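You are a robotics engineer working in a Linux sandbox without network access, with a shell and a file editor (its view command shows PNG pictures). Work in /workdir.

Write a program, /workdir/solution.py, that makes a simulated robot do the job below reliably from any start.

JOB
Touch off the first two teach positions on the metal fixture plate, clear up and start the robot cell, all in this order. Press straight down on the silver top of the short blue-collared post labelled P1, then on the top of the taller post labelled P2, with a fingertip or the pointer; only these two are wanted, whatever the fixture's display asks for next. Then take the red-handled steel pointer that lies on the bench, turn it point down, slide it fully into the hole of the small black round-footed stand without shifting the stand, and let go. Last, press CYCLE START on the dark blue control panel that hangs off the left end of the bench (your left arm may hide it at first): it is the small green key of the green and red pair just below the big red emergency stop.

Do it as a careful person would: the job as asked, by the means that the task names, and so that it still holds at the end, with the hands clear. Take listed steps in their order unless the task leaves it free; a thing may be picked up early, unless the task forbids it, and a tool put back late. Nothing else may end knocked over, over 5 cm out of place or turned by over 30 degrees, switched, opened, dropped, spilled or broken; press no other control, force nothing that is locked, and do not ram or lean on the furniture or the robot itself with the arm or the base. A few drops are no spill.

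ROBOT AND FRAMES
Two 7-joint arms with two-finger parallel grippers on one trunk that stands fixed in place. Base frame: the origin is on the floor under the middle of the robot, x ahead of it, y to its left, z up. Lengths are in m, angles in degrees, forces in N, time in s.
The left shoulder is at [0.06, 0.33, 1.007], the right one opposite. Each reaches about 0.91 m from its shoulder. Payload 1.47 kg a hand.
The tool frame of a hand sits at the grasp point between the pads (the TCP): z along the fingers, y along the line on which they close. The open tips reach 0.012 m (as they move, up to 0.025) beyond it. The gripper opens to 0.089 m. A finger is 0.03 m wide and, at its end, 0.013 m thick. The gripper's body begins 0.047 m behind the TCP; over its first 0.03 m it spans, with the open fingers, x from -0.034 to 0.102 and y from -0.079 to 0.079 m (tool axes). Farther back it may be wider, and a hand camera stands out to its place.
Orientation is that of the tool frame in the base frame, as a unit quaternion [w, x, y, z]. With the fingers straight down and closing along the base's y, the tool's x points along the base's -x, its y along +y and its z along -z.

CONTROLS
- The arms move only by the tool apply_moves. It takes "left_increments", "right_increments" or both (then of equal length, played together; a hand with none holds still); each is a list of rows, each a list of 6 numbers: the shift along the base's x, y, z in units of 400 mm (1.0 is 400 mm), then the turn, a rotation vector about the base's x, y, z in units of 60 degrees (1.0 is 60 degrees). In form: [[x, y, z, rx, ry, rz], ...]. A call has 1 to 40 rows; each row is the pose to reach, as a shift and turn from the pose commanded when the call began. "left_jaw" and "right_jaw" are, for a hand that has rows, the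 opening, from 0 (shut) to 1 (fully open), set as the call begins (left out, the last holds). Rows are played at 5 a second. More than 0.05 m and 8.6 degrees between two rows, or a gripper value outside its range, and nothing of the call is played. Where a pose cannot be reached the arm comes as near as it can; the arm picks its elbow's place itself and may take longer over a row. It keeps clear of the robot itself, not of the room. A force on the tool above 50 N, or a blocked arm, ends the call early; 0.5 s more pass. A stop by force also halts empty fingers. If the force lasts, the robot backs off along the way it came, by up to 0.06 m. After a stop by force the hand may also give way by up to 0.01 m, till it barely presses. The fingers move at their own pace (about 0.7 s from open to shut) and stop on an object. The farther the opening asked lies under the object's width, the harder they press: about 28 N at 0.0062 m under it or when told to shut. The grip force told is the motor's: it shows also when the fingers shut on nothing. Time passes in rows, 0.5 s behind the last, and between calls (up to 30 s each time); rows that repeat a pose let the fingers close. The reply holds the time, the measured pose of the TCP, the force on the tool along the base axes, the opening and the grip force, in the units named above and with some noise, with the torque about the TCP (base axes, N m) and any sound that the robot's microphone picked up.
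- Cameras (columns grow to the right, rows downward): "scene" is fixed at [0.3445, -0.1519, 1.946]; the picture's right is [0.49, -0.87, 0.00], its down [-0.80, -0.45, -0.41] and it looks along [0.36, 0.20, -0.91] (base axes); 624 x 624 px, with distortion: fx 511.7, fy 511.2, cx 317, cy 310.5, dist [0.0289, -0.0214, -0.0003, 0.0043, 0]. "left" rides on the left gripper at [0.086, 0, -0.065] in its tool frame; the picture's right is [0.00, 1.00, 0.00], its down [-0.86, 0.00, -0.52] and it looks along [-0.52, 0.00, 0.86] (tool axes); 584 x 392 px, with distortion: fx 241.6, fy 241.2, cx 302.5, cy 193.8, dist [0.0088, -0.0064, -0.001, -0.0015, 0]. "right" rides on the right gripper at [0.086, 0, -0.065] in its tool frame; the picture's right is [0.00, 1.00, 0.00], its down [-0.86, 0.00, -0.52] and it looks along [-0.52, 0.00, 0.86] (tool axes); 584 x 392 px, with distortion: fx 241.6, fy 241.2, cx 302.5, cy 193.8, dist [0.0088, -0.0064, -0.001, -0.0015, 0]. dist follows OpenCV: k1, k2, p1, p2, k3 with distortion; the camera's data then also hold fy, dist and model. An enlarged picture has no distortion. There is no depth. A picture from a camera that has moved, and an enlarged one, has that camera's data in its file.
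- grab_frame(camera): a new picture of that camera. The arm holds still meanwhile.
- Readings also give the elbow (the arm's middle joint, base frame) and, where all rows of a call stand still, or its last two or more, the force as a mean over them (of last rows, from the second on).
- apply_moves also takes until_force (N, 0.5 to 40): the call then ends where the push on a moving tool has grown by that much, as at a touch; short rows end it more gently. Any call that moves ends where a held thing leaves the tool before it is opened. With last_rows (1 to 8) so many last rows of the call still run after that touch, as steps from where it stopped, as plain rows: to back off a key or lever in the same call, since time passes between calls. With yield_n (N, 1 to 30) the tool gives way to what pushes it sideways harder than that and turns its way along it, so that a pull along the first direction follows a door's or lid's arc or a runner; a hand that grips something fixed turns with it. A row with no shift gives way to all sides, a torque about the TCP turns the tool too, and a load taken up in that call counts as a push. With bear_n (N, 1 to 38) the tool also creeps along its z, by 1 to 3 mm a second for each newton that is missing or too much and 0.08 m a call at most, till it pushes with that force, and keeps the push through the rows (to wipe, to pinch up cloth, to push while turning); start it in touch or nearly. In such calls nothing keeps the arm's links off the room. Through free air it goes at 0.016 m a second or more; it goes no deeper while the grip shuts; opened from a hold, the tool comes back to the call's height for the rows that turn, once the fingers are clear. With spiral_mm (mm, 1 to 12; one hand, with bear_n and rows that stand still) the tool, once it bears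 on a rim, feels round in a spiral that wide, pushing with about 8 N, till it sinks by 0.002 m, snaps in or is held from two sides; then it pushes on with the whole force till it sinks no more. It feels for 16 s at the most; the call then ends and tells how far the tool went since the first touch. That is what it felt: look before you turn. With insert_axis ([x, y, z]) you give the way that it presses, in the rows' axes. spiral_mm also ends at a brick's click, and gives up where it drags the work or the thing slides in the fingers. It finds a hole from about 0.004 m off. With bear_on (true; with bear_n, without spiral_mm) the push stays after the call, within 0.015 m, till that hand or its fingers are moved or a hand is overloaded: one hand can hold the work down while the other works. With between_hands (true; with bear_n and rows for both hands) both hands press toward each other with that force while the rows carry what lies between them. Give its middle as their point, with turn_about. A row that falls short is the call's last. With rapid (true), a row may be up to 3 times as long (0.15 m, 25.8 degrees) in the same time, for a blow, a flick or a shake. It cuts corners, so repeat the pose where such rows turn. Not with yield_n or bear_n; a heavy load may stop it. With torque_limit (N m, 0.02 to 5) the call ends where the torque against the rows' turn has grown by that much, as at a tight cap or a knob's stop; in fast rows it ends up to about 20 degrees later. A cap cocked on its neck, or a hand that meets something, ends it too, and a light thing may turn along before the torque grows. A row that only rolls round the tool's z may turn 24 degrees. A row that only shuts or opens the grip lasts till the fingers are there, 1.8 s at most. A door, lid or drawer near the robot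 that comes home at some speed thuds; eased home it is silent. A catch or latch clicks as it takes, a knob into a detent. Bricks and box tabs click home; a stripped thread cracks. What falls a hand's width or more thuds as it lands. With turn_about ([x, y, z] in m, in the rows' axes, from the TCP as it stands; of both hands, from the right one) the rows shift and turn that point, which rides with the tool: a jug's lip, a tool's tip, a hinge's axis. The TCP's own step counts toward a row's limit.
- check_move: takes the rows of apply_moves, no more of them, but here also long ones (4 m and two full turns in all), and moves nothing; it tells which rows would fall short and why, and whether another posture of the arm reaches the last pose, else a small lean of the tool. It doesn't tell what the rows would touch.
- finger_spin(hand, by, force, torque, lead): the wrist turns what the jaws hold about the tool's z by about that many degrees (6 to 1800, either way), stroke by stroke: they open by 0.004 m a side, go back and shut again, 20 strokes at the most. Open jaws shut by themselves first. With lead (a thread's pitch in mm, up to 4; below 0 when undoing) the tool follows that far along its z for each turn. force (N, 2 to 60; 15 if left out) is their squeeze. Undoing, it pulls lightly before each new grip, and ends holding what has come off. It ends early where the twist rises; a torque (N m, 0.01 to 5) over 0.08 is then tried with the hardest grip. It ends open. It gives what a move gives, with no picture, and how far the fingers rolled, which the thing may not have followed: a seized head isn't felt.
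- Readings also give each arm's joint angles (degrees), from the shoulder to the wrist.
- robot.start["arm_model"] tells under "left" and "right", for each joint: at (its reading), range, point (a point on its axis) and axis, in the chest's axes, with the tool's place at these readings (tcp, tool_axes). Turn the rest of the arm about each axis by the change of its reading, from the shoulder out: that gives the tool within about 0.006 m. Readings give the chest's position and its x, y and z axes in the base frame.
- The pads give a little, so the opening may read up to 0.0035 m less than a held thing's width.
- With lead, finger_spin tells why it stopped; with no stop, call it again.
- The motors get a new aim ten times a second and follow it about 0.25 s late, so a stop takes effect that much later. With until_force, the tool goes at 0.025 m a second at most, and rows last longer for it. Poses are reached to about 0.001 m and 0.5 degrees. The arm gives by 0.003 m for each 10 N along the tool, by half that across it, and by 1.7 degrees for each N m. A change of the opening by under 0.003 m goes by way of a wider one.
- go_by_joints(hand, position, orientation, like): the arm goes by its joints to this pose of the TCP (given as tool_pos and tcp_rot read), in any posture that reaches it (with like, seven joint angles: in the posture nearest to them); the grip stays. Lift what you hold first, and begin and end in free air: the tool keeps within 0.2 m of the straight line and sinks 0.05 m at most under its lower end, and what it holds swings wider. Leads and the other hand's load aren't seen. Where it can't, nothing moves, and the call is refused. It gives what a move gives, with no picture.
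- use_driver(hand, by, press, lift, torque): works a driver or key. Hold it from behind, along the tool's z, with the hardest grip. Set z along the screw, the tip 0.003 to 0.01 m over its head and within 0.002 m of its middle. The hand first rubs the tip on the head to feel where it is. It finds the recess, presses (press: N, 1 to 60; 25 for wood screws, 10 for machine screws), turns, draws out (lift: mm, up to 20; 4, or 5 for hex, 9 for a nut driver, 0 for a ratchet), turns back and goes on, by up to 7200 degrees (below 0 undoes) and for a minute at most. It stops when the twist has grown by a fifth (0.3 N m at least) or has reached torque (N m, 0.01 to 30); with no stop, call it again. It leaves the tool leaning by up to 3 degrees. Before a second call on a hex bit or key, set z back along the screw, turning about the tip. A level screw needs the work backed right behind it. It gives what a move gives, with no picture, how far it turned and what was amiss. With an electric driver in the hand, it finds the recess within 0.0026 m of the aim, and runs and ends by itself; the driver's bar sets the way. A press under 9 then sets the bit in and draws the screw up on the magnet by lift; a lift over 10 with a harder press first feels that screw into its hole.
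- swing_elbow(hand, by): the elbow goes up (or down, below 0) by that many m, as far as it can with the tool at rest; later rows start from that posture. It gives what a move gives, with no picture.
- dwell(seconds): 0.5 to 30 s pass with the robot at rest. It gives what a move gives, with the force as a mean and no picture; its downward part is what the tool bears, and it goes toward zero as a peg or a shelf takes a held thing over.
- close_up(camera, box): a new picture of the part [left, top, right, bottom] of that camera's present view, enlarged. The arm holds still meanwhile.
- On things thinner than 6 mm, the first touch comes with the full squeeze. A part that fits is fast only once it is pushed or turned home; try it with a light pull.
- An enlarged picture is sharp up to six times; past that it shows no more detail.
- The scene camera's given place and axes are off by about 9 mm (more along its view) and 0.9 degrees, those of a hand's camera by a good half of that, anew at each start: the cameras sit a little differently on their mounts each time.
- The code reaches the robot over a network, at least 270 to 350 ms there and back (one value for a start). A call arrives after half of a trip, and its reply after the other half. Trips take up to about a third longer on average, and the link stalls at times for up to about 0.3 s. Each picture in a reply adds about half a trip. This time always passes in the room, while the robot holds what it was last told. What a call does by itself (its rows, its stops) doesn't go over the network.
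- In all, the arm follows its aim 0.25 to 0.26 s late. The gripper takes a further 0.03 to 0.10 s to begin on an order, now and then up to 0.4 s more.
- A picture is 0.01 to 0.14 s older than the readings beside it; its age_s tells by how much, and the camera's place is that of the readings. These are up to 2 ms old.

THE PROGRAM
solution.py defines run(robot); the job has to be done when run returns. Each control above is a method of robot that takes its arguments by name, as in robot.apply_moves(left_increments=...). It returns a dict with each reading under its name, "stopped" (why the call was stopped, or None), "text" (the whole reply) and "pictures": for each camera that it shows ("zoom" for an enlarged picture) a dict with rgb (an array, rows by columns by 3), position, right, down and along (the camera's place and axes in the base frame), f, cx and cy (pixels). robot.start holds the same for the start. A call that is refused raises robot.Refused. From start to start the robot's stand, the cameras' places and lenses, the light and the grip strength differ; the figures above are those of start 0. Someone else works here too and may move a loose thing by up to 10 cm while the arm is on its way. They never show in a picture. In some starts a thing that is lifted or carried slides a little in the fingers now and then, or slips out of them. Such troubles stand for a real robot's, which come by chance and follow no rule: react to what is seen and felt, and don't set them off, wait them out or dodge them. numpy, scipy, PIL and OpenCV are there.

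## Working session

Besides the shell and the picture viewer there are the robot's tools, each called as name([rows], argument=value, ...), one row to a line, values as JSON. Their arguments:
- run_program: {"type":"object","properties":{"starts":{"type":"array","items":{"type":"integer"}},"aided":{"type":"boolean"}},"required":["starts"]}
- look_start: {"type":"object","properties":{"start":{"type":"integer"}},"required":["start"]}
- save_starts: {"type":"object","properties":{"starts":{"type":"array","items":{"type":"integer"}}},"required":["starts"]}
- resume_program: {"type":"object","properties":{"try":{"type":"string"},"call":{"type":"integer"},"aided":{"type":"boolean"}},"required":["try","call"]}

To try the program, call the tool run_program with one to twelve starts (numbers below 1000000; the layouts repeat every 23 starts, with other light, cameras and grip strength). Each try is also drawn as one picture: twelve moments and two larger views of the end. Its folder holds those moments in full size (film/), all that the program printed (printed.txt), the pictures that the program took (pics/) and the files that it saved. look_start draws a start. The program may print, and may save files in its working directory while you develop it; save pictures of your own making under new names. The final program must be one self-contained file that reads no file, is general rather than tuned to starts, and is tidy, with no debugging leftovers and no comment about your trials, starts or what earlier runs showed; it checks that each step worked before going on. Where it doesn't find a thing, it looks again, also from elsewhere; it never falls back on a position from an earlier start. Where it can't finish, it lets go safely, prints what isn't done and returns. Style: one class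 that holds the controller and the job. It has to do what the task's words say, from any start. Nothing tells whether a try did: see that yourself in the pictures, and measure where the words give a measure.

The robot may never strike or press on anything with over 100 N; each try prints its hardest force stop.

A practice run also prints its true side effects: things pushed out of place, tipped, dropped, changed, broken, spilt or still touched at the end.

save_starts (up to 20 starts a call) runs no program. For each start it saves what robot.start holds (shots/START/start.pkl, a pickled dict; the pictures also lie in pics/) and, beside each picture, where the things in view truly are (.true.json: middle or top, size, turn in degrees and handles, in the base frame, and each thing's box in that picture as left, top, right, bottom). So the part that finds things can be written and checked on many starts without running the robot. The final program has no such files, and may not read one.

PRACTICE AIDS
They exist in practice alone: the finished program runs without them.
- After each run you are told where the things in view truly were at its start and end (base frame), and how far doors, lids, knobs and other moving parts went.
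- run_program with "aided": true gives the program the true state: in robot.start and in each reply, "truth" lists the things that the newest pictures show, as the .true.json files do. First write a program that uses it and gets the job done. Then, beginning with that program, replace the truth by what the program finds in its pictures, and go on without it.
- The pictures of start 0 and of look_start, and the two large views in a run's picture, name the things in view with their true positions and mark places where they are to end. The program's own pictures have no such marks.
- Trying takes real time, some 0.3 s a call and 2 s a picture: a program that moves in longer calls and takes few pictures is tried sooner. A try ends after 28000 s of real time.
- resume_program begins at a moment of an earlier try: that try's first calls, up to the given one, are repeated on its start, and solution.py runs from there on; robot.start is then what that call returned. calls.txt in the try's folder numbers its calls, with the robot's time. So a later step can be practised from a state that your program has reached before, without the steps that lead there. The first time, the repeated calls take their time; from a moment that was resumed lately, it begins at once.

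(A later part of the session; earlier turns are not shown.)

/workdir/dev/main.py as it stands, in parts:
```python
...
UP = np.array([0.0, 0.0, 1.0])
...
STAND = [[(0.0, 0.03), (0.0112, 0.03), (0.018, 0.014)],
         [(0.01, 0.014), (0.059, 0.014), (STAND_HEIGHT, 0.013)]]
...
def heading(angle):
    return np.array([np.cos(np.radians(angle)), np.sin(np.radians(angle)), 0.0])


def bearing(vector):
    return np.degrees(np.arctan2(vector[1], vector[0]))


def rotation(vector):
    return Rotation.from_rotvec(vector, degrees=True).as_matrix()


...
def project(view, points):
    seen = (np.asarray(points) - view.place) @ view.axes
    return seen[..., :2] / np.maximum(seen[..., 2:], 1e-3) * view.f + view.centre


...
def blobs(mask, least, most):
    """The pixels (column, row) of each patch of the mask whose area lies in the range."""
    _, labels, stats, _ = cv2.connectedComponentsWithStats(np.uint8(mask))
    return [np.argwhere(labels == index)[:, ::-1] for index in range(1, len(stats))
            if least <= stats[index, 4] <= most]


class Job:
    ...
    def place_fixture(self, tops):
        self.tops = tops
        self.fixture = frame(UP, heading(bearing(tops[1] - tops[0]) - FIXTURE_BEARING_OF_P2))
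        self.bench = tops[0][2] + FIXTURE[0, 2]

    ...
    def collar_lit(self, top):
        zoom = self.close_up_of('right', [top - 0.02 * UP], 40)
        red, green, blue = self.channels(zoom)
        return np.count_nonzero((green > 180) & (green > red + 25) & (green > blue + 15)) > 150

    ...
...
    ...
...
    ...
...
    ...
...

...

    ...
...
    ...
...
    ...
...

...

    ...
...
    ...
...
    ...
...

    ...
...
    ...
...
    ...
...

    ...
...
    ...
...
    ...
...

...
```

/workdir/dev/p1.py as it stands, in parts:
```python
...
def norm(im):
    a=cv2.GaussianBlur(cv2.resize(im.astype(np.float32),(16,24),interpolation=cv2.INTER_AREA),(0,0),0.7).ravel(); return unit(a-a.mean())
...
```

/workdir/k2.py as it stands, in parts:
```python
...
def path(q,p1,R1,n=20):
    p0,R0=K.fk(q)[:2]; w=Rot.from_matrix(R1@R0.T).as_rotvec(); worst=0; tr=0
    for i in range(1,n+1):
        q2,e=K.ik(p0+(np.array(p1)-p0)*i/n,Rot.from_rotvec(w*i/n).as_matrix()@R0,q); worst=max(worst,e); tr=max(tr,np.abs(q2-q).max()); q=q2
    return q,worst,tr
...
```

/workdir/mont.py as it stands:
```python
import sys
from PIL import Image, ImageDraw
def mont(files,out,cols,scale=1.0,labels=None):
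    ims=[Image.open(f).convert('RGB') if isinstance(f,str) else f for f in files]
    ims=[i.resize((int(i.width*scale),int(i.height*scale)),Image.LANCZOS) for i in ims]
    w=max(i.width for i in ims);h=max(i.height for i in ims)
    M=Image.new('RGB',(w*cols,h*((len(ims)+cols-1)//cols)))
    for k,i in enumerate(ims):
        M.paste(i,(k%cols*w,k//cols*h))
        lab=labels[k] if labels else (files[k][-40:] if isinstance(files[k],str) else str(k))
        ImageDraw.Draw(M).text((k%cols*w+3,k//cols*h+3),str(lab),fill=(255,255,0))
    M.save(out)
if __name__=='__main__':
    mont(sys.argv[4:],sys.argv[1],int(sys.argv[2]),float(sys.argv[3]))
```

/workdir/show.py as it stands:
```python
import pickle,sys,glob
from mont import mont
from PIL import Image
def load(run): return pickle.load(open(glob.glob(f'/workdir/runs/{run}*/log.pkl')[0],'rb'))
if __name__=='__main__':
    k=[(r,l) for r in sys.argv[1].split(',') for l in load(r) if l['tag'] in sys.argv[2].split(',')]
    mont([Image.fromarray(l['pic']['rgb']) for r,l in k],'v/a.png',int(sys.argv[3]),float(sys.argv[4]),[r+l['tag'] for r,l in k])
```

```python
        """Push a key to the end of its stroke and back off. Tells whether it clicked."""
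        turn = self.pose(hand)[1]
        self.move(hand, touch - 0.015 * way, turn, step=0.01)
        self.move(hand, touch - 0.007 * way, turn, step=0.004)
        clicked = False
        for beyond in (0.002, 0.004, 0.006, 0.008):
            reply = self.move(hand, touch + (stroke + beyond) * way, turn, step=0.0015, hold=3,
                              until_force=20)
            clicked |= 'click' in reply['text']
            if reply['stopped'] or -way @ reply[hand + '_contact_force'] > 5:
                break
        self.move(hand, touch - 0.04 * way, turn, step=0.015)
        return clicked

    # ---------------------------------------------------------------- the pointer

    def stow_pointer(self):
        self.set_jaw('right', GRASP_JAW)
        self.find_stand()
        for _ in range(12):
            upright = self.pick_up(self.find_pointer())
            if self.held is not None and upright:
                self.insert()
            if self.held is not None:
                self.lay_down()
            elif self.pointer_in_stand():
                return
        raise RuntimeError('the pointer could not be brought into its stand')

    def find_stand(self):
        for view in self.looks('right', BENCH_LOOKS):
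            self.overviews.append(view)
            wood = np.float32(self.wood(view))
            for blob in blobs(self.darkness(view) > 0.5, 150, 8000):
                middle, size = blob.mean(0), np.sqrt(len(blob))
                around = middle + size * np.array([[heading(a)[:2] for a in range(0, 360, 10)]])
                if sample(wood, around).mean() < 0.5:
                    continue
                guess = view.place + rays(view, middle) * view.f * 0.058 / size - 0.02 * UP
                if abs(guess[2] - self.bench) < 0.08 and self.measure_stand(
                        self.on_level(view, middle, self.bench + 0.02) - 0.02 * UP):
                    self.bench = self.stand[2]
                    return
        raise RuntimeError('the stand was not found')

    def measure_stand(self, guess, least=0.7):
        """Fit the stand's outline in a close-up, starting from a guess of where it is."""
        ends = [guess + 0.045 * heading(a) + z * UP for a, z in product((0, 90, 180, 270), (0, 0.05))]
        zoom = self.close_up_of('right', ends, 5)
        body = self.fit([zoom], STAND, (guess, np.eye(3)), (0.02, 0.02, 0.01, 0, 0),
                        (40, 20, 10, 6, 3, 2), self.darkness)
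        good = (self.support(zoom, STAND, body, self.darkness) > least
                and abs(body[0][2] - self.bench) < 0.015)
        if good:
            self.stand = body[0]
        return good

    def find_pointer(self):
        for view in self.looks('right', BENCH_LOOKS, here_first=True):
            pointer = self.spot_pointer(view)
            if pointer is not None:
                return pointer
        raise RuntimeError('the pointer was not found')

    def spot_pointer(self, view):
        """The butt and the axis of the pointer where it lies in this view, or None."""
        level = self.bench + HANDLE_RADIUS
        for blob in blobs(self.redness(view) > 0.5, 60, 30000):
            if rays(view, blob)[:, 2].max() > -0.3:
                continue
            points = self.on_level(view, blob, level)
            middle = points.mean(0)
            _, sizes, ways = np.linalg.svd(points - middle, full_matrices=False)
            length, width = sizes[:2] * np.sqrt(12 / len(points))
            if not (0.045 < length < 0.11 and width < 0.035):
                continue
            axis = max((ways[0], -ways[0]), key=lambda way: self.steel_beyond(view, middle, way))
            guess = (middle - axis * HANDLE_LENGTH / 2, frame(axis, UP))
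            zoom = self.close_up_of('right', [middle - 0.06 * axis, middle + 0.13 * axis], 15)
            flat, free = [self.fit([zoom], POINTER, guess, spread, (30, 15, 8, 6, 3, 2), self.redness)
                          for spread in ((0, 0.02, 0.02, 20, 0), (0.02, 0.02, 0.02, 20, 10))]
            scores = [self.support(zoom, POINTER[:1], body, self.redness) for body in (flat, free)]
            butt, axes = free if scores[1] > scores[0] + 0.15 else flat
            axis = axes[:, 2]
            if max(scores) > 0.6 and self.steel_beyond(
                    zoom, butt + axis * HANDLE_LENGTH / 2, axis) > 20:
                return butt, axis
        return None

    @staticmethod
    def steel_beyond(view, middle, axis):
        """How far a shaft that goes on from the handle's middle stands out from the ground."""
        along = np.linspace(0.05, 0.09, 12)[:, None, None] * axis
        across = np.r_[-0.014, np.linspace(-0.006, 0.006, 13), 0.014][:, None]
        colours = sample(view.rgb, project(view, middle + along + across * np.cross(UP, axis)))
        left, right = [np.linalg.norm(colours[:, 1:-1] - colours[:, [side]], axis=2)
                       for side in (0, -1)]
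        return np.median(np.minimum(left, right).max(1))

    @staticmethod
    def grasp_pose(pointer, grasp):
        """The hand's pose for a grasp: lean toward the point, camera side, place on the pointer."""
        butt, axis = pointer
        lean, side, along = grasp
        normal = frame(axis, UP)[:, 0]
        sine, cosine = np.sin(np.radians(lean)), np.cos(np.radians(lean))
        turn = frame(sine * axis - cosine * normal, side * axis)
        lowest = FINGERTIP * cosine + FINGER_HALF_WIDTH * abs(sine)
        return butt + along * axis + (lowest - HANDLE_RADIUS) * normal, turn

    def approach(self, pointer):
        """Go above the best grasp that has room. Those that suit the insertion come first."""
        direct = list(product((40, 30, 50), (1,), (0.038, 0.05, 0.028)))
        others = list(product((0, 15, -15, 30, -30, 45, -45), (1, -1),
                              (0.055, 0.04, 0.085, 0.025, 0.1, 0.115)))
        floor = pointer[0][2] + 0.5 * POINTER_LENGTH * pointer[1][2] - 0.004
        room = {}
        for grasp in direct + others:
            place, turn = self.grasp_pose(pointer, grasp)
            if grasp not in self.bad_grasps and abs(self.swing_twist('right', turn)[2] - 20) < 150:
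                poses = [(place + rise * UP, turn) for rise in (0, 0.015, 0.03, 0.05, 0.08)]
                room[grasp] = self.clearance('right', poses, floor)
        order = sorted(room, key=lambda g: (g not in direct or room[g] < 0.012,
                                            -round(min(room[g], 0.012), 3)))
        for grasp in [grasp for grasp in order if room[grasp] > 0.002][:30]:
            place, turn = self.grasp_pose(pointer, grasp)
            if self.travel('right', place + 0.05 * UP, turn, then=place):
                return grasp, grasp in direct
        raise RuntimeError('the hand has no room to take the pointer')

    def pick_up(self, pointer):
        """Take the pointer and lift it. Tells whether the grasp suits the insertion."""
        for _ in range(4):
            grasp, direct = self.approach(pointer)
            planned, pointer = pointer, self.spot_pointer(self.picture('right'))
            if pointer is None:
                self.bad_grasps ^= {grasp}
                return False
            if np.linalg.norm(pointer[0] - planned[0]) < 0.004 and pointer[1] @ planned[1] > 0.998:
                break
        else:
            return False
        place, turn = self.grasp_pose(pointer, grasp)
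        self.move('right', place + 0.035 * UP, turn, step=0.01)
        touched = (self.move('right', place + 0.008 * UP, turn, step=0.004, until_force=3)['stopped']
                   or self.move('right', place - 0.005 * UP, turn, step=0.0015,
                                until_force=3)['stopped'])
        if touched:
            place[2], above = self.pose('right')[0][2], self.pose('right')[0][2] - place[2]
        if not touched or above < 0.005:
            self.move('right', place + 0.002 * UP, turn, step=0.004)
            self.set_jaw('right', 0)
            if 0.012 < self.state['right_gripper_width'] < 0.021:
                self.hold(*pointer)
        if self.held is None:
            self.bad_grasps.add(grasp)
            self.set_jaw('right', GRASP_JAW)
        self.move('right', place + 0.05 * UP, turn, step=0.012)
        return direct

    def hold(self, butt, axis):
        place, turn = self.pose('right')
        self.held = turn.T @ (butt - place), turn.T @ axis

    def held_pointer(self):
        place, turn = self.pose('right')
        return place + turn @ self.held[0], turn @ self.held[1]

    def tip_pose(self, tip, azimuth):
        """The hand's pose that holds the pointer point down at tip, the fingers at a bearing."""
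        butt, axis = self.held
        turn = frame(-UP, heading(azimuth)) @ frame(axis, np.array([0.0, 0.0, 1.0])).T
        return tip - turn @ (butt + POINTER_LENGTH * axis), turn

    def free_spot(self):
        """A place in easy reach with bare bench all around it."""
        cells = np.stack(np.meshgrid(np.arange(0.2, 0.8, 0.01), np.arange(-0.55, 0.15, 0.01),
                                     [self.bench]), -1)[:, :, 0]
        bare = np.zeros(cells.shape[:2], np.uint8)
        for view in self.overviews:
            pixels = project(view, cells)
            bare |= in_picture(view, pixels) & (sample(np.float32(self.wood(view)), pixels) > 0.5)
        bare = cv2.morphologyEx(bare, cv2.MORPH_CLOSE, np.ones((5, 5), np.uint8))
        room = 0.01 * cv2.distanceTransform(np.pad(bare, 1), cv2.DIST_L2, 5)[1:-1, 1:-1]
        room = np.minimum(room, np.linalg.norm(cells - self.stand, axis=2) - 0.04)
        merit = np.minimum(room, 0.13) - 0.2 * np.linalg.norm(cells[..., :2] - EASY_REACH, axis=2)
        return cells[np.unravel_index(merit.argmax(), merit.shape)]

    def lay_down(self):
        """Lay the pointer on a free spot, so that it can be taken anew."""
        spot = self.free_spot()
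        butt, axis = self.held
        for azimuth in (80, 60, 100, 40, 20):
            turn = frame(heading(azimuth), -UP) @ frame(axis, np.array([0.0, 0.0, 1.0])).T
            place = spot + HANDLE_RADIUS * UP - turn @ (butt + 0.5 * POINTER_LENGTH * axis)
            if self.travel('right', place + 0.04 * UP, turn, then=place) or self.held is None:
                break
        if self.held is not None:
            place = self.pose('right')[0]
            for _ in range(6):
                place = place - 0.05 * UP
                if self.move('right', place, step=0.002, until_force=3)['stopped']:
                    break
            self.move('right', self.pose('right')[0] + 0.001 * UP)
        self.set_jaw('right', GRASP_JAW)
        self.bad_grasps.clear()
        self.move('right', self.pose('right')[0] + 0.08 * UP, step=0.015)

    def measure_held(self):
        """Fit the pointer in the hand, its point seen against the black stand."""
        butt, axis = self.held_pointer()
        body = (butt, frame(axis, self.pose('right')[1][:, 1]))
        spread = (0.003, 0.015, 0.015, 15, 2)
        view = self.picture('right')
        body = self.fit([view], POINTER, body, spread, (40, 20, 10, 6, 6), self.redness)
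        marks = body[0] + np.linspace(0, POINTER_LENGTH, 4)[:, None] * body[1][:, 2]
        zooms = [self.close_up_of('right', marks[k:k + 2], 22) for k in range(3)]
        grip = body[0] + 0.04 * body[1][:, 2]
        fits = []
        for tilt in (0, -3, 3, -7, 7):
            axes = body[1] @ rotation((tilt, 0, 0))
            fits.append(self.fit(zooms, POINTER, (grip - 0.04 * axes[:, 2], axes), spread,
                                 (15, 5, 5, 5, 3, 2, 2), self.redness))
        butt, axes = max(fits, key=lambda fit: self.edge_support(zooms, POINTER, fit))
        if self.edge_support(zooms, POINTER, (butt, axes)) < 0.5:
            return False
        self.hold(butt, axes[:, 2])
        return True

    def seen_handle(self, butt, axis):
        """A quick look at the handle. Gives the view, the fit and how well it is borne out."""
        view = self.picture('right')
        body = self.fit([view], POINTER, (butt, frame(axis, self.pose('right')[1][:, 1])),
                        (0.01, 0.01, 0.015, 5, 5), (30, 15, 8, 6, 6), self.redness)
        return view, body, self.support(view, POINTER[:1], body, self.redness)

    def has_slid(self):
        butt, axis = self.held_pointer()
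        view, (seen, axes), _ = self.seen_handle(butt, axis)
        ends = np.array([[0.0], [HANDLE_LENGTH]])
        shift = project(view, seen + ends * axes[:, 2]) - project(view, butt + ends * axis)
        return np.abs(shift).max() > 3.5

    def insert(self):
        """Turn the held pointer point down, slide it into the stand and let go.

        Returns with the pointer still held where it has to be taken anew.
        """
        self.travel('right', *self.tip_pose(self.free_spot() + 0.04 * UP, -30))
        for _ in range(6):
            if self.held is None:
                return
            mouth = self.stand + STAND_HEIGHT * UP
            for azimuth in (-30, -45, -15):
                before = mouth - 0.06 * heading(azimuth)
                if self.travel('right', *self.tip_pose(before + 0.005 * UP, azimuth)):
                    break
                if self.held is None:
                    return
            else:
                return
            if not self.measure_stand(self.stand, least=0.5):
                self.find_stand()
                continue
            if not self.measure_held() or not self.fits_stand(azimuth):
                return
            if self.hover(azimuth) and self.slide_in(azimuth):
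                return

    def fits_stand(self, azimuth):
        """Whether the hand stays clear of everything with the pointer at the stand's floor."""
        held, pose = self.held, self.tip_pose(self.stand + STAND_FLOOR * UP, azimuth)
        self.held = None
        room = self.clearance('right', [pose])
        self.held = held
        return room > 0.004

    def hover(self, azimuth):
        """Bring the point over the hole. Tells whether pointer and stand are as measured."""
        mouth = self.stand + STAND_HEIGHT * UP
        for back in (0.06, 0.0):
            self.move('right', *self.tip_pose(mouth - back * heading(azimuth) + 0.015 * UP, azimuth),
                      step=0.015, swing=4)
            if self.held is None:
                return False
        return (self.measure_stand(self.stand) and not self.has_slid()
                and np.linalg.norm(self.stand + STAND_HEIGHT * UP - mouth) < 0.01)

    def slide_in(self, azimuth):
        """Lower the pointer to the stand's floor and let go. Tells whether it has left the hand."""
        for height, options in ((STAND_HEIGHT + 0.01, dict(step=0.003)),
                                (STAND_HEIGHT + 0.002, dict(step=0.003)),
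                                (0.012, dict(step=0.002, until_force=3)),
                                (STAND_FLOOR - 0.008, dict(step=0.0015, until_force=4))):
            pose = self.tip_pose(self.stand + height * UP, azimuth)
            if self.move('right', *pose, **options)['stopped'] or self.held is None:
                break
        if self.held is not None:
            _, (butt, _), _ = self.seen_handle(*self.held_pointer())
            if butt[2] - POINTER_LENGTH > self.stand[2] + STAND_FLOOR + 0.01:
                self.move('right', *self.tip_pose(self.stand + (STAND_HEIGHT + 0.03) * UP, azimuth),
                          step=0.004)
                return self.held is None
        self.set_jaw('right', 0.6)
        place = self.pose('right')[0]
        self.move('right', place - 0.06 * heading(azimuth) + 0.02 * UP, step=0.015)
        self.move('right', place - 0.1 * heading(azimuth) + 0.05 * UP)
        return True

    def pointer_in_stand(self):
        """Whether the handle is seen upright over the stand, as low as it can go."""
        self.set_jaw('right', GRASP_JAW)
        butt = self.stand + (STAND_FLOOR + POINTER_LENGTH) * UP
        lens = self.camera('right')
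        if not in_picture(lens, project(lens, [butt, butt - HANDLE_LENGTH * UP]), 10).all():
            return False
        _, (seen, axes), support = self.seen_handle(butt, -UP)
        return bool(support > 0.6 and axes[2, 2] < -0.97 and abs(seen[2] - butt[2]) < 0.008
                    and np.linalg.norm(seen - butt) < 0.03)

    # ---------------------------------------------------------------- the control panel

    def start_cycle(self):
        next(self.looks('right', BENCH_LOOKS), None)
        key, way = self.find_start_key()
        turn = frame(way, UP)
        touch = key - FINGERTIP * way
        if not self.travel('left', touch - 0.04 * way, turn, then=touch + 0.008 * way):
            raise RuntimeError('CYCLE START is out of reach')
        clicked = any(self.press('left', touch, way, KEY_STROKE) for _ in range(2))
        self.move('left', touch - 0.2 * way)
        if not clicked:
            raise RuntimeError('CYCLE START did not click')

    def find_start_key(self):
        """The face of the green key below the emergency stop, and the way to press it."""
        for view in self.looks('left', PANEL_LOOKS):
            red, green, blue = self.channels(view)
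            yellow = cv2.dilate(np.uint8((np.minimum(red, green) > 1.5 * blue + 15)
                                         & (green > 0.75 * red)), np.ones((7, 7), np.uint8))
            for blob in blobs(self.redness(view) > 0.5, 80, 8000):
                if yellow[blob[:, 1], blob[:, 0]].mean() < 0.04:
                    continue
                middle, size = blob.mean(0), np.sqrt(len(blob))
                zoom = self.close_up('left', [middle + (0, 1.3 * size)], 2.2 * size)
                for pair in self.key_pairs(zoom):
                    distance = np.linalg.norm(pair.mean(0) - view.place)
                    stop = view.place + rays(view, middle) * distance - pair.mean(0)
                    if 0.04 < stop[2] < 0.12 and np.linalg.norm(stop[:2]) < 0.06:
                        return self.measure_keys(pair)
        raise RuntimeError('CYCLE START was not found')

    def measure_keys(self, pair):
        """Sight both keys from several sides, which also calibrates the left camera."""
        sights = []
        way = unit(np.r_[(pair[0] - self.pose('left')[0])[:2], 0])
        for back, aside, yaw, roll in ((0.17, 0.06, -12, 40), (0.17, -0.05, 14, -40),
                                       (0.13, 0.0, 0, 20), (0.1, 0.0, 0, 0)):
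            place = pair[0] - back * way + aside * np.cross(UP, way) - 0.025 * UP
            turn = frame(heading(bearing(way) + yaw), UP) @ rotation((0, 0, roll))
            if not self.travel('left', place, turn):
                continue
            zoom = self.close_up_of('left', pair, 30)
            for seen in self.key_pairs(zoom):
                if np.linalg.norm(seen - pair, axis=1).max() < 0.04:
                    sights += [(zoom, index, point) for index, point in enumerate(seen)]
                    pair = seen
                    break
        pair = self.calibrate('left', sights, pair, 0.03)
        if pair is None:
            raise RuntimeError('CYCLE START could not be measured')
        square = unit(np.cross(UP, pair[1] - pair[0]))
        square *= np.sign(square @ way)
        return pair[0] - 0.001 * square, square

    def key_pairs(self, view):
        """The places of every green key with a red one beside it, ranged by their size."""
        light = self.channels(view)[:2].max(0)
        mask = np.uint8(light > 0.4 * np.percentile(light, 99.5))
        greens, reds = [], []
        for contour in cv2.findContours(mask, cv2.RETR_LIST, cv2.CHAIN_APPROX_NONE)[0]:
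            area = cv2.contourArea(contour)
            if area < 300:
                continue
            middle, sizes, _ = cv2.fitEllipse(contour)
            if abs(area / (np.pi * sizes[0] * sizes[1] / 4) - 1) > 0.05 or sizes[0] < 0.5 * sizes[1]:
                continue
            inside = cv2.drawContours(np.zeros_like(mask), [contour], 0, 1, -1)
            if mask[inside > 0].mean() < 0.5:
                continue
            red, green, blue = np.median(view.rgb[(inside & mask) > 0], axis=0)
            edge = rays(view, contour[:, 0])
            ray = rays(view, middle)
            half_angle = np.percentile(np.arccos(np.clip(edge @ ray, -1, 1)), 85)
            point = view.place + ray * KEY_DIAMETER / 2 / half_angle
            if green > max(red + 12, blue + 4):
                greens.append(point)
            elif red > 1.25 * max(green, blue):
                reds.append(point)
        pairs = [np.array(pair) for pair in product(greens, reds)]
        return [pair for pair in pairs if np.linalg.norm(pair[0] - pair[1]) < 0.05]

    # ---------------------------------------------------------------- moving

    def call(self, control, **arguments):
        reply = getattr(self.robot, control)(**arguments)
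        self.state.update(reply)
        if self.state['right_gripper_width'] < 0.008 or 'left the tool' in reply['text']:
            self.held = None
        return reply

    def pose(self, hand):
        w, x, y, z = self.state[hand + '_tcp_rot']
        return np.array(self.state[hand + '_tool_pos']), Rotation.from_quat([x, y, z, w]).as_matrix()

    def increment(self, hand, place, turn):
        here, facing = self.pose(hand)
        spin = Rotation.from_matrix(turn @ facing.T).as_rotvec(degrees=True)
        return np.r_[(place - here) / 0.4, spin / 60]

    def move(self, hand, place, turn=None, step=0.04, swing=8, hold=2, **options):
        """Go straight to a pose, by at most step and swing in a row."""
        whole = self.increment(hand, place, self.pose(hand)[1] if turn is None else turn)
        needed = max(0.4 * np.linalg.norm(whole[:3]) / step, 60 * np.linalg.norm(whole[3:]) / swing)
        count = int(np.clip(np.ceil(needed), 1, 40 - hold))
        rows = [(whole * min(1, (row + 1) / count)).tolist() for row in range(count + hold)]
        return self.call('apply_moves', **{hand + '_increments': rows}, **options)

    def set_jaw(self, hand, opening):
        if hand == 'right':
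            self.held = None
        if abs(self.state[hand + '_gripper_width'] - opening * FULL_OPENING) > 0.003:
            self.call('apply_moves', **{hand + '_increments': [[0.0] * 6] * 5, hand + '_jaw': opening})

    @staticmethod
    def swing_twist(hand, turn):
        """Lean (as a level vector) and twist of a turn, the twist within the wrist's range."""
        lean, toward = np.degrees(np.arccos(np.clip(-turn[2, 2], -1, 1))), bearing(turn[:, 2])
        twist = bearing(rotation(lean * heading(toward - 90)).T @ turn[:, 0])
        middle = 20 if hand == 'right' else -20
        return np.r_[lean * heading(toward)[:2], (twist - middle + 180) % 360 - 180 + middle]

    def sweep(self, hand, start, goal, count):
        """Poses from start to goal along which the wrist does not roll through its stop."""
        first, last = self.swing_twist(hand, start[1]), self.swing_twist(hand, goal[1])
        poses = []
        for part in np.linspace(0, 1, count + 1):
            angles = first + part * (last - first)
            poses.append((start[0] + part * (goal[0] - start[0]),
                          hand_turn(angles[2], np.linalg.norm(angles[:2]), bearing(angles))))
        return poses

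    def travel(self, hand, place, turn, then=None):
        """Go to a pose, over whatever is in the way. Tells whether the hand got there.

        Nothing moves unless the whole way is in reach, and the place then after it.
        """
        start, goal = self.pose(hand), (np.array(place, float), turn)
        angle = np.linalg.norm(self.swing_twist(hand, turn) - self.swing_twist(hand, start[1]))
        for rise in (None, 0.0, 0.03, 0.06, 0.1, 0.15, 0.2):
            ends = [start, goal]
            if rise is not None:
                ends = [(np.r_[p[:2], max(start[0][2], goal[0][2]) + rise], t) for p, t in ends]
            if self.clearance(hand, self.sweep(hand, *ends, 24)) < 0.012:
                continue
            route = self.sweep(hand, *ends, int(angle // 70) + 1)
            route = route[1:] if rise is None else route + [goal]
            if self.in_reach(hand, route + ([] if then is None else [(then, turn)])):
                return self.follow(hand, route)
            if rise:
                break
        return False

    def in_reach(self, hand, poses):
        rows = [np.zeros(6)]
        for pose in poses:
            row = self.increment(hand, *pose)
            other = np.r_[row[:3], row[3:] * (1 - 6 / max(np.linalg.norm(row[3:]), 1e-6))]
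            rows.append(min(row, other, key=lambda option: np.linalg.norm(option - rows[-1])))
        reply = self.robot.check_move(**{hand + '_increments': [row.tolist() for row in rows[1:]]})
        return 'fall short' not in reply['text']

    def follow(self, hand, route):
        pace = dict(step=0.025, swing=5) if hand == 'right' and self.held is not None else {}
        for pose in route + [route[-1]] * 2:
            error = self.increment(hand, *pose)
            if np.linalg.norm(error[:3]) < 0.004 / 0.4 and np.linalg.norm(error[3:]) < 1.5 / 60:
                continue
            if self.move(hand, *pose, **pace)['stopped']:
                return False
        return np.linalg.norm(self.pose(hand)[0] - route[-1][0]) < 0.006

    def hand_points(self, hand):
        """Points on the surface of a hand and of what it holds, in its tool frame."""
        opening = self.state[hand + '_gripper_width'] / FULL_OPENING
        points = list(product(*CAMERA_BRACKET))
        for z in np.r_[np.linspace(-0.28, -0.12, 7), np.linspace(-0.1, 0.024, 12)]:
            low, high, shut, wide = [np.interp(z, HAND_SECTIONS[:, 0], column)
                                     for column in HAND_SECTIONS.T[1:]]
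            half = shut + opening * (wide - shut)
            points += product((low, high), np.linspace(-half, half, 7), (z,))
            points += product(np.linspace(low, high, 5)[1:-1], (-half, half), (z,))
        if hand == 'right' and self.held is not None:
            points += [self.held[0] + along * self.held[1]
                       for along in np.linspace(0, POINTER_LENGTH, 12)]
        return np.array(points)

    def clearance(self, hand, poses, floor=None):
        """The least gap between a hand at these poses and the bench, fixture and stand.

        The fingertips may come near whatever lies wholly below the height floor.
        """
        if self.tops is None:
            return np.inf
        local = self.hand_points(hand)
        points = np.array([place + local @ turn.T for place, turn in poses])
        points = (points - self.tops[0]) @ self.fixture
        level = self.bench - self.tops[0][2]
        solids = [*FIXTURE, (0, 0, level - 1, level, 2, 2, 0)]
        if self.stand is not None:
            x, y, _ = (self.stand - self.tops[0]) @ self.fixture
            solids += [(x, y, level, level + piece[-1][0], 0, 0, piece[0][1]) for piece in STAND]
        least = np.inf
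        for x, y, bottom, top, half_x, half_y, rounding in solids:
            beneath = floor is not None and top + self.tops[0][2] < floor
            some = points[:, local[:, 2] < -0.01] if beneath else points
            aside = np.linalg.norm(np.maximum(np.abs(some[..., :2] - (x, y)) - (half_x, half_y), 0),
                                   axis=-1) - rounding
            above = np.maximum(bottom - some[..., 2], some[..., 2] - top)
            least = min(least, np.hypot(np.maximum(aside, 0), np.maximum(above, 0)).min())
        return least

    # ---------------------------------------------------------------- taking pictures

    def looks(self, hand, poses, here_first=False):
        """Pictures from each of these poses that the hand can get to."""
        if here_first:
            yield self.picture(hand)
        for place, turn in poses:
            if self.travel(hand, place, hand_turn(*turn)):
                yield self.picture(hand)

    def make_view(self, hand, picture):
        """A picture without distortion, with its camera where the calibration puts it."""
        rgb, f = np.asarray(picture['rgb']), picture['f']
        if np.any(picture.get('dist')):
            given = np.array([[f, 0, picture['cx']], [0, picture.get('fy', f), picture['cy']],
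                              [0, 0, 1]])
            square = given.copy()
            square[1, 1] = f
            rgb = cv2.undistort(rgb, given, np.array(picture['dist']), None, square)
        axes = np.column_stack([picture['right'], picture['down'], picture['along']])
        view = SimpleNamespace(rgb=np.float32(rgb), f=f, place=np.array(picture['position']),
                               axes=Rotation.from_matrix(axes).as_matrix(),
                               centre=np.array([picture['cx'], picture['cy']]))
        return self.remounted(view, self.mount[hand])

    @staticmethod
    def remounted(view, mount):
        moved = SimpleNamespace(**vars(view))
        moved.place, moved.axes = view.place + view.axes @ mount[:3], view.axes @ rotation(mount[3:])
        return moved

    def camera(self, hand):
        """The geometry of a hand's camera as it stands now."""
        place, turn = self.pose(hand)
        lens = SimpleNamespace(**vars(self.lens[hand]))
        lens.place, lens.axes = place + turn @ lens.place, turn @ lens.axes
        return self.remounted(lens, self.mount[hand])

    def picture(self, hand):
        return self.make_view(hand, self.call('grab_frame', camera=hand)['pictures'][hand])

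    def close_up(self, hand, pixels, margin):
        """An enlarged picture that takes in these pixels with a margin."""
        size = np.array(self.lens[hand].rgb.shape[1::-1])
        pixels = np.clip(pixels, 0, size)
        low, high = pixels.min(0) - margin, pixels.max(0) + margin
        half = size * np.clip(((high - low) / size).max(), 1 / 6, 1) / 2
        middle = np.clip((low + high) / 2, half, size - half)
        box = [int(round(edge)) for edge in np.r_[middle - half, middle + half]]
        return self.make_view(hand, self.call('close_up', camera=hand, box=box)['pictures']['zoom'])

    def close_up_of(self, hand, points, margin):
        return self.close_up(hand, project(self.camera(hand), points), margin)

    def calibrate(self, hand, sights, points, range_error):
        """Adjust the camera's mount and the sighted points together. None if they disagree.

        A sight is a view, the index of a point, and where that view alone puts the point.
        """
        if any(sum(sight[1] == index for sight in sights) < 3 for index in range(len(points))):
            return None

        def misfit(x):
            errors = [x[:3] / 0.005, x[3:6] / 0.6, x[6:7] / 0.05]
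            for view, index, alone in sights:
                point, moved = x[7 + 3 * index:10 + 3 * index], self.remounted(view, x[:6])
                distance = np.linalg.norm(point - moved.place)
                errors.append((project(moved, point) - project(view, alone))
                              * distance / view.f / 0.0002)
                errors.append([(distance / np.linalg.norm(alone - view.place) - 1 - x[6])
                               / range_error])
            return np.concatenate(errors)

        result = least_squares(misfit, np.r_[np.zeros(7), np.ravel(points)], x_scale='jac')
        if np.sqrt(np.mean(result.fun ** 2)) > 4:
            return None
        self.mount[hand] = self.mount[hand] + result.x[:6]
        return result.x[7:].reshape(-1, 3)

    # ---------------------------------------------------------------- reading pictures

    @staticmethod
    def channels(view):
        return cv2.GaussianBlur(view.rgb, (0, 0), 0.7).transpose(2, 0, 1)

    def redness(self, view):
        red, green, _ = self.channels(view)
        return np.clip(((red - green) / (red + green + 12) - 0.2) / 0.25, 0, 1)

    def wood(self, view):
        red, green, blue = self.channels(view)
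        warmth = (red - blue) / (red + blue + 10)
        return (red > green) & (green > blue) & (red > 50) & (warmth > 0.1) & (warmth < 0.45)

    def darkness(self, view):
        """1 on black things, 0 on what is nearly as bright as the bench."""
        red, wood = self.channels(view)[0], self.wood(view)
        bench = np.median(red[wood]) if wood.any() else 120
        return np.clip((0.7 - red / bench) / 0.4, 0, 1)

    @staticmethod
    def on_level(view, pixels, height):
        ways = rays(view, pixels)
        return view.place + ways * (height - view.place[2]) / np.minimum(ways[..., 2:], -1e-3)

    def rings(self, view):
        """The middles of the rings engraved on the posts' tops, ranged by their size."""
        grey = self.channels(view).mean(0)
        ground = cv2.morphologyEx(grey, cv2.MORPH_CLOSE,
                                  cv2.getStructuringElement(cv2.MORPH_ELLIPSE, (11, 11)))
        ink = 1 - grey / (ground + 1)
        tops = []
        for blob in [blob for level in (0.12, 0.2, 0.3) for blob in blobs(ink > level, 80, 8000)]:
            ways = rays(view, blob)
            if ways[:, 2].max() > -0.2:
                continue
            flat, weight = ways[:, :2] / -ways[:, 2:], ink[blob[:, 1], blob[:, 0]]
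            terms = np.linalg.lstsq(np.c_[2 * flat, np.ones(len(flat))] * weight[:, None],
                                    (flat ** 2).sum(1) * weight, rcond=None)[0]
            middle = terms[:2]
            radius = np.sqrt(terms[2] + middle @ middle)
            sectors = np.unique(np.floor(np.arctan2(*(flat - middle).T) * 12 / np.pi))
            if np.linalg.norm(flat - middle, axis=1).std() < 0.05 * radius and len(sectors) >= 20:
                top = view.place + np.r_[middle, -1] * RING_RADIUS / radius
                if all(np.linalg.norm(project(view, top) - project(view, other)) > 10
                       for other in tops):
                    tops.append(top)
        return tops

    @staticmethod
    def signature(image):
        small = cv2.resize(np.float32(image), (16, 24), interpolation=cv2.INTER_AREA)
        small = cv2.GaussianBlur(small, (0, 0), 0.7).ravel()
        return unit(small - small.mean() + 1e-9)

    def draw_digit(self, strokes):
        lines = [np.int32(np.array(stroke) * (64, 96)) for stroke in strokes]
        return self.signature(cv2.polylines(np.zeros((96, 64), np.uint8), lines, False, 255, 15))

    def read_label(self, view, top):
        """The digit after the P inside the ring on a post's top, or None."""
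        across, down = np.meshgrid(*[np.linspace(-1, 1, 97)] * 2)
        inside = np.hypot(across, down) < 0.88
        best = (0.75, None)
        for angle in range(-40, 41, 10):
            points = top + RING_RADIUS * (across[..., None] * heading(angle - 90)
                                          - down[..., None] * heading(angle))
            patch = sample(view.rgb.mean(2), project(view, points))
            dark, bright = np.percentile(patch[inside], [4, 60])
            ink = np.clip((bright - patch) / (bright - dark + 1e-6), 0, 1) * inside
            letters = blobs(ink > 0.5, 100, 3000)
            if len(letters) == 2:
                last = max(letters, key=lambda letter: letter[:, 0].mean())
                (left, upper), (right, lower) = last.min(0), last.max(0) + 1
                seen = self.signature(ink[upper:lower, left:right])
                best = max(best, *[(seen @ drawn, digit) for digit, drawn in self.digits.items()],
                           key=lambda match: match[0])
        return best[1]

    @staticmethod
    def outline(view, shape, body):
        """Points of a turned part on its outline (in its own axes), and their normals in view."""
        origin, axes = body
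        angles = np.linspace(0, 2 * np.pi, 96, endpoint=False)
        circle = np.c_[np.cos(angles), np.sin(angles), 0 * angles]
        hulls, edges = [], []
        for piece in shape:
            local = np.concatenate([radius * circle + along * UP for along, radius in piece])
            pixels = project(view, origin + local @ axes.T)
            corners = cv2.convexHull(np.float32(pixels), returnPoints=False).ravel()
            corners = np.r_[corners, corners[0]]
            sides = np.diff(pixels[corners], axis=0)
            arc = np.r_[0, np.cumsum(np.linalg.norm(sides, axis=1))]
            marks = np.linspace(0, arc[-1], int(np.clip(arc[-1] / 4, 40, 300)), endpoint=False)
            points = np.column_stack([np.interp(marks, arc, column) for column in local[corners].T])
            normals = unit(sides[np.searchsorted(arc, marks, 'right') - 1, ::-1] * (1, -1))
            hulls.append(np.float32(pixels[corners]))
            edges.append((points, normals))
        for index, (points, normals) in enumerate(edges):
            outside = project(view, origin + points @ axes.T) + normals
            free = [all(cv2.pointPolygonTest(hull, tuple(map(float, pixel)), False) < 0
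                        for hull in hulls[:index] + hulls[index + 1:]) for pixel in outside]
            edges[index] = points[free], normals[free]
        if shape is POINTER:
            facing = circle[circle @ unit((view.place - origin) @ axes * (1, 1, 0)) > 0.6][::2]
            seam = 0.0085 * facing + HANDLE_LENGTH * UP
            onward = np.diff(project(view, origin + np.array([seam, seam + 0.001 * UP]) @ axes.T),
                             axis=0)[0]
            edges.append((seam, unit(onward)))
        points, normals = [np.concatenate(column) for column in zip(*edges)]
        seen = in_picture(view, project(view, origin + points @ axes.T))
        return points[seen], normals[seen]

    def edges_near(self, view, shape, body, image, reach):
        """For each point of the outline, the strongest edge within reach along its normal.

        In a colour image any edge counts, in a grey one only a fall from inside to outside.
        """
        points, normals = self.outline(view, shape, body)
        if not len(points):
            return points, normals, np.zeros(0), np.zeros(0, bool)
        offsets = np.arange(-reach - 1, reach + 1.01, 0.5)
        pixels = project(view, body[0] + points @ body[1].T)
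        profile = sample(image, pixels[:, None] + offsets[:, None] * normals[:, None])
        fall, offsets = profile[:, :-4] - profile[:, 4:], offsets[2:-2]
        fall = np.linalg.norm(fall, axis=2) / 60 if image.ndim == 3 else fall
        peak, where = fall.max(1, keepdims=True), offsets[fall.argmax(1), None]
        weight = (np.maximum(fall - peak / 2, 0) + 1e-9) * (np.abs(offsets - where) < 2.1)
        return points, normals, weight @ offsets / weight.sum(1), peak[:, 0] > 0.2

    def fit(self, views, shape, guess, spread, reaches, tint):
        """Move a turned part until its outline lies on the edges in the views.

        spread is how far it may shift along, and turn about, its own axes (0 holds it fast).
        Far searches go by tint, the part's colour; near ones by any edge.
        """
        def placed(x):
            x = x * spread
            return guess[0] + guess[1] @ x[:3], guess[1] @ rotation((x[3], x[4], 0))

        def misfit(x):
            origin, axes = placed(x)
            return np.concatenate([x] + [((project(view, origin + points @ axes.T) - found)
                                          * normals).sum(1)
                                         for view, points, normals, found in matches])

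        x = np.zeros(5)
        tints = [tint(view) for view in views]
        for reach in reaches:
            matches, body = [], placed(x)
            for view, tinted in zip(views, tints):
                points, normals, offsets, strong = self.edges_near(
                    view, shape, body, tinted if reach > 5 else view.rgb, reach)
                found = project(view, body[0] + points @ body[1].T) + offsets[:, None] * normals
                matches.append((view, points[strong], normals[strong], found[strong]))
            x = least_squares(misfit, x, loss='cauchy', f_scale=max(0.5, reach / 4), max_nfev=25).x
        return placed(x)

    def support(self, view, shape, body, tint):
        """The share of the outline with the part's colour just inside it and not outside."""
        _, _, _, strong = self.edges_near(view, shape, body, tint(view), 2)
        return strong.sum() / max(len(strong), 40)

    def edge_support(self, views, shape, body):
        """The share of the outline that lies right on an edge."""
        hits = []
        for view in views:
            _, _, offsets, strong = self.edges_near(view, shape, body, view.rgb, 3)
            hits += list(strong & (np.abs(offsets) < 1))
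        return sum(hits) / max(len(hits), 40)


def run(robot):
    Job(robot).run()
```

```text
New file created successfully at /workdir/dev/main.py
```

```bash
cd /workdir && cat > dev/off.py <<'E'
import sys; sys.path[:0]=['/workdir','/workdir/dev']
import pickle,time,numpy as np
from main import *
from show import load
np.set_printoptions(precision=4,suppress=True,linewidth=200)
MO=pickle.load(open('/workdir/dev/mounts.pkl','rb'))
class FR:
    Refused=KeyError
    def __init__(s,n): s.start=pickle.load(open(f'/workdir/shots/{n}/start.pkl','rb'))
class Off(Job):
    """close-ups are cut from logged pictures"""
    def use(s,l,zooms=()):
        s.state.update(l['state']); s.cur=l; s.zooms=list(zooms); return s.make_view(l['cam'],l['pic'])
    def picture(s,hand): return s.make_view(hand,s.cur['pic'])
    def close_up(s,hand,pixels,margin):
        s.asked=(np.array(pixels),margin)
        return s.make_view(hand,(s.zooms.pop(0) if s.zooms else s.cur)['pic'])
def truth(l,name,key='centre'):
    t=[t for t in l['state']['truth'] if t['name']==name and key in t]; return t[0] if t else None
def setup(n):
    run=f'007_start{n}'; L=load(run); J=Off(FR(n)); m,P=MO[run]; J.mount['right']=np.r_[m[:3],np.degrees(m[3:])]; J.place_fixture(P)
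    D={}
    for l in L: D.setdefault(l['tag'],l)
    return J,D,L
if __name__=='__main__':
  for n in range(2,10):
    J,D,L=setup(n); print('==',n); t0=time.time()
    for tag in('surveyA','surveyB'):
        v=J.use(D[tag]); r,g,b=J.channels(v); C=[x.mean(0) for x in blobs((b-r)/(b+r+20)>0.25,25,1500)]; C.sort(key=lambda at:np.linalg.norm(at-v.centre))
        print(' collars',len(C),[(int(np.argmin(d)),round(min(d))) for d in [[np.linalg.norm(c-project(v,P)) for c in C] for P in J.tops]],end=''); J.overviews.append(v)
    print(' labels',[[J.read_label(v,t) for t in J.rings(v)] for v in [J.use(D[k]) for k in D if k.startswith('read')]],'lit',[J.use(D[k]) and J.collar_lit(J.tops[0]) for k in('cal3_one','cal3_two','lit_one','lit_two')])
    S=np.array(truth(D['benchA'],'pointer stand','top')['top'])-0.004*UP
    for tag,z in(('benchA','standA'),('benchB','standB'),('near','near0'),('hover','hoverz')):
        if tag not in D or (n>6 and tag[0]!='b'): continue
        v=J.use(D[tag],[D[z]]); J.stand=None
        if tag[0]=='b':
            J.looks=lambda *a,**k:[v]
            try: J.find_stand()
            except RuntimeError as e: print(e)
        else: J.measure_stand(S+[.003,-.002,0.001],0.3)
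        if J.stand is not None: print(' ',tag,((J.stand-S)*1000).round(1),round(J.support(J.make_view('right',D[z]['pic']),STAND,(J.stand,np.eye(3)),J.darkness),2),end='')
    J.stand=S; print(' spot',J.free_spot())
    for tag,z in(('benchA','ptrA'),('benchB',None),('pre','prez'),('pre2',None)):
        v=J.use(D[tag],[D[z]] if z else []); t=truth(D[tag],'teach pointer'); p=J.spot_pointer(v)
        print(' ',tag,None if p is None else (((p[0]+p[1]*0.0725-t['centre'])*1000).round(1).tolist(),round(bearing(p[1])-90-t['yaw']),round(p[1][2],2)),end='')
    print()
    if n<7:
        for pert in((0,0,0),(.008,.004,8),(-.006,-.005,-10)):
            J.use(D['near'],[D['near2'],D['near1'],D['near0']]); t=truth(D['near'],'teach pointer'); C=np.array(t['centre']); R=J.pose('right')[1]
            ax=rotation(R[:,1]*pert[2])@-UP; J.hold(C+0.03*UP-0.0425*ax+pert[0]*UP+pert[1]*heading(-30),ax); ok=J.measure_held(); b,a=J.held_pointer()
            print('  held',ok,((b+a*.145-C+.0725*UP)*1000).round(1),np.degrees(a[:2]).round(1),end='')
        J.use(D['hover']); print(' slid',J.has_slid(),end=' ')
        J.use(D['seated']); print('seated',((J.seen_handle(*J.held_pointer())[1][0][2]-.999)*1000).round(1),end=' ')
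        J.use(D['after2']); J.set_jaw=lambda *a:None; print('in',J.pointer_in_stand(),J.seen_handle(S+.149*UP,-UP)[2])
    K=np.array(truth(D['key2'],'cycle start key')['handles'][0]); sights=[]
    for k in('lookz','key0','key1','key2'):
        v=J.use(D[k]); pr=J.key_pairs(v); print(' ',k,[((p[0]-K)*1000).round().tolist() for p in pr],end='')
        if pr: sights+=[(v,i,q) for i,q in enumerate(pr[0])]; last=pr[0]
    P=J.calibrate('left',sights,last,0.03); print(' cal',None if P is None else (((P[0]-K)*1000).round(1),round(bearing(np.cross(UP,P[1]-P[0])),1)),J.mount['left'][:3]*1000,round(time.time()-t0,1))
E
python3 dev/off.py
```

```text
== 2
 collars 13 [(0, 59), (1, 13)] collars 8 [(0, 58), (2, 14)] labels [[1], [2], [3], [4], [5]] lit [np.False_, np.False_, np.True_, np.True_]
  benchA [ 0.3 -0.2  0.1] 1.0  benchB [ 1.1 -0.1 -1.9] 0.98  near [-0.8 -0.3  0. ] 0.9  hover [ 0.1 -0.8 -0.3] 0.98 spot [ 0.41   -0.2     0.8481]
  benchA ([0.4, 0.1, -2.0], 0, np.float64(0.0))  benchB ([0.2, 0.7, -2.0], 0, np.float64(-0.0))  pre ([-0.0, 0.2, -2.0], 0, np.float64(0.0))  pre2 ([-0.4, 1.1, -2.0], 0, np.float64(-0.0))
  held True [-0.5 -0.1 -0.2] [-0.2 -0.2]  held True [-0.5 -0.1 -0.2] [-0.2 -0.2]  held True [-0.5 -0.1 -0.2] [-0.2 -0.2] slid False seated -0.2 in True 0.9069767441860465
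  lookz [[22.0, -1.0, -3.0]]  key0 [[5.0, -4.0, 2.0]]  key1 [[7.0, -1.0, -0.0]]  key2 [[7.0, -3.0, -1.0]] cal (array([ 2.1, -1.9,  0.2]), np.float64(-25.7)) [ 1.0957 -1.1129 -0.3113] 9.0
== 3
 collars 11 [(0, 57), (2, 14)] collars 9 [(0, 10), (3, 14)] labels [[1], [2], [3], [], [5]] lit [np.False_, np.False_, np.True_, np.True_]
  benchA [ 0.5 -0.3 -0.1] 1.0  benchB [ 3.5 -0.1 -4.9] 0.85  near [-0.  -0.3 -0.6] 0.9  hover [ 0.7 -0.8 -0.8] 1.0 spot [ 0.46   -0.2     0.8451]
  benchA ([1.8, -0.2, -5.0], -1, np.float64(0.0))  benchB ([11.8, -56.9, -87.8], -7, np.float64(-0.74))  pre ([0.0, 0.5, -5.0], 0, np.float64(0.0))  pre2 ([-0.5, 0.6, -5.0], 0, np.float64(-0.0))
  held True [ 0.  -0.3 -1.3] [0.2 0.3]  held True [ 0.  -0.3 -1.3] [0.2 0.3]  held True [ 0.  -0.3 -1.3] [0.2 0.3] slid False seated -0.6 in False 0.9
  lookz [[11.0, 2.0, 5.0]]  key0 [[-8.0, 1.0, 7.0]]  key1 [[-7.0, 7.0, 6.0]]  key2 [[-5.0, 4.0, 7.0]] cal (array([-3.,  1.,  2.]), np.float64(-26.1)) [1.2966 0.9671 3.6753] 9.9
== 4
 collars 11 [(0, 58), (1, 14)] collars 7 [(0, 57), (1, 13)] labels [[1], [2], [3], [4], [5]] lit [np.False_, np.False_, np.True_, np.True_]
  benchA [ 0.6 -0.4 -1.4] 0.99  benchB [ 2.4 -1.1 -4.9] 0.85  near [ 0.5 -0.  -0.6] 0.89  hover [ 1.2 -0.8 -0.8] 0.98 spot [ 0.43   -0.17    0.8451]
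  benchA ([0.5, -1.7, -5.0], 0, np.float64(-0.0))  benchB ([-3.0, -103.8, -131.2], 2, np.float64(-0.63))  pre ([0.2, -0.9, -5.0], 0, np.float64(-0.0))  pre2 ([-0.2, -0.7, -5.0], 0, np.float64(0.0))
  held True [ 0.4 -0.7 -0.5] [-0.1 -0.5]  held True [ 0.4 -0.7 -0.5] [-0.1 -0.5]  held True [ 0.4 -0.7 -0.5] [-0.1 -0.5] slid False seated -0.2 in True 1.0
  lookz [[23.0, -4.0, -11.0]]  key0 [[8.0, -0.0, -4.0]]  key1 [[6.0, -6.0, -4.0]]  key2 [[6.0, -3.0, -7.0]] cal (array([ 2.3, -1.1,  0.3]), np.float64(-25.4)) [ 0.2437 -4.75   -1.4242] 7.9
== 5
 collars 8 [(0, 9), (2, 13)] collars 11 [(2, 8), (4, 13)] labels [[1], [2], [3], [4], [5]] lit [np.False_, np.False_, np.True_, np.True_]
  benchA [-0.4  0.2 -0.7] 1.0  benchB [-0.4  0.7 -1. ] 0.96  near [-0.   0.4 -0.8] 0.88  hover [ 0.8 -0.1 -0.9] 0.97 spot [ 0.41  -0.2    0.849]
  benchA ([-0.2, 0.1, -1.1], 0, np.float64(0.0))  benchB ([2.0, 1.9, -1.1], -2, np.float64(-0.0))  pre ([-0.4, 0.0, -1.1], 0, np.float64(-0.0))  pre2 ([-0.7, 0.1, -1.1], 0, np.float64(0.0))
  held True [ 1.   0.1 -1.6] [0.1 0.2]  held True [ 1.   0.1 -1.6] [0.1 0.2]  held True [ 1.   0.1 -1.6] [0.1 0.2] slid False seated -0.8 in True 1.0
  lookz [[14.0, -5.0, -10.0]]  key0 [[1.0, -1.0, -7.0]]  key1 [[1.0, -7.0, -1.0]]  key2 [[0.0, -5.0, -6.0]] cal (array([-0.4,  0.7,  0.5]), np.float64(-25.7)) [-4.6655 -4.8014 -2.1047] 9.8
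== 6
 collars 10 [(0, 9), (3, 13)] collars 10 [(1, 9), (4, 13)] labels [[1], [2], [3], [], [5]] lit [np.False_, np.False_, np.True_, np.True_]
  benchA [-0.3 -0.6  1. ] 1.0  benchB [ 0.   0.5 -0.7] 0.92  near [-1.1  0.1 -0.2] 0.88  hover [-0.3 -0.4 -0.2] 0.96 spot [ 0.46   -0.2     0.8493]
  benchA ([0.4, -0.9, -0.8], 0, np.float64(0.0))  benchB ([0.4, 1.3, -0.8], -1, np.float64(-0.0))  pre ([-0.1, -0.8, -0.8], 0, np.float64(0.0))  pre2 ([0.0, -0.9, -0.8], 0, np.float64(0.0))
  held True [-0.2 -0.  -1.3] [ 0.1 -0.1]  held True [-0.2 -0.  -1.3] [ 0.1 -0.1]  held True [-0.2 -0.  -1.3] [ 0.1 -0.1] slid False seated -0.5 in True 1.0
  lookz [[24.0, -4.0, -7.0]]  key0 [[3.0, -4.0, -1.0]]  key1 [[4.0, -4.0, 1.0]]  key2 [[3.0, -4.0, -2.0]] cal (array([ 1.2, -1.2,  0.4]), np.float64(-25.8)) [-1.7383 -0.7312  0.6477] 8.1
== 7
 collars 9 [(0, 10), (2, 14)] collars 7 [(0, 56), (2, 13)] labels [[1], [2], [3], [4]] lit [np.False_, np.False_, np.True_, np.True_]
  benchA [-0.   0.2  0. ] 1.0  benchB [ 2.   0.2 -5. ] 0.77 spot [ 0.43  -0.17   0.845]
  benchA ([0.0, -1.6, -5.1], 0, np.float64(-0.0))  benchB ([-1.6, -111.5, -138.8], 0, np.float64(-0.71))  pre ([-0.1, -0.6, -5.1], 0, np.float64(-0.0))  pre2 None
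  lookz [[35.0, 1.0, -4.0]]  key0 [[17.0, -9.0, 3.0]]  key1 [[20.0, -0.0, -2.0]]  key2 [[20.0, -6.0, -0.0]] cal (array([ 5.2, -1.3, -1. ]), np.float64(-25.5)) [-0.8367  7.5807 -7.6885] 1.8
== 8
 collars 13 [(0, 10), (2, 14)] collars 9 [(1, 9), (3, 13)] labels [[1], [2], [3], [4], [5]] lit [np.False_, np.False_, np.True_, np.True_]
  benchA [ 0.2  0.2 -1.1] 1.0  benchB [ 0.6 -0.2 -2.7] 0.98 spot [ 0.41   -0.2     0.8473]
  benchA ([0.3, 0.9, -2.8], 0, np.float64(0.0))  benchB ([-1.3, -49.7, -71.7], 3, np.float64(-0.93))  pre ([0.7, 1.2, -2.8], 0, np.float64(0.0))  pre2 None
  lookz [[13.0, -1.0, -8.0]]  key0 [[4.0, 0.0, -2.0]]  key1 [[2.0, -3.0, -2.0]]  key2 [[4.0, -2.0, -3.0]] cal (array([ 1.8, -0.8,  0.3]), np.float64(-26.1)) [ 0.0006 -1.2527 -1.0881] 2.6
== 9
 collars 10 [(0, 10), (3, 14)] collars 10 [(0, 9), (3, 14)] labels [[1], [2], [3], [], [5]] lit [np.False_, np.False_, np.True_, np.True_]
  benchA [-0.3 -0.2  0.3] 1.0  benchB [ 1.3  0.1 -2.7] 0.93 spot [ 0.46   -0.2     0.8473]
  benchA ([0.2, 1.0, -2.8], 0, np.float64(-0.0))  benchB ([14.8, -58.3, -94.4], -9, np.float64(-0.61))  pre ([0.2, 1.2, -2.8], 0, np.float64(0.0))  pre2 ([0.0, 1.5, -2.8], 0, np.float64(0.0))
  lookz [[14.0, -0.0, 0.0]]  key0 [[-4.0, -0.0, 6.0]]  key1 [[-2.0, 4.0, 3.0]]  key2 [[-0.0, 2.0, 6.0]] cal (array([-0.2, -0.8,  0.5]), np.float64(-26.0)) [3.6745 4.4168 3.9824] 2.5
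```

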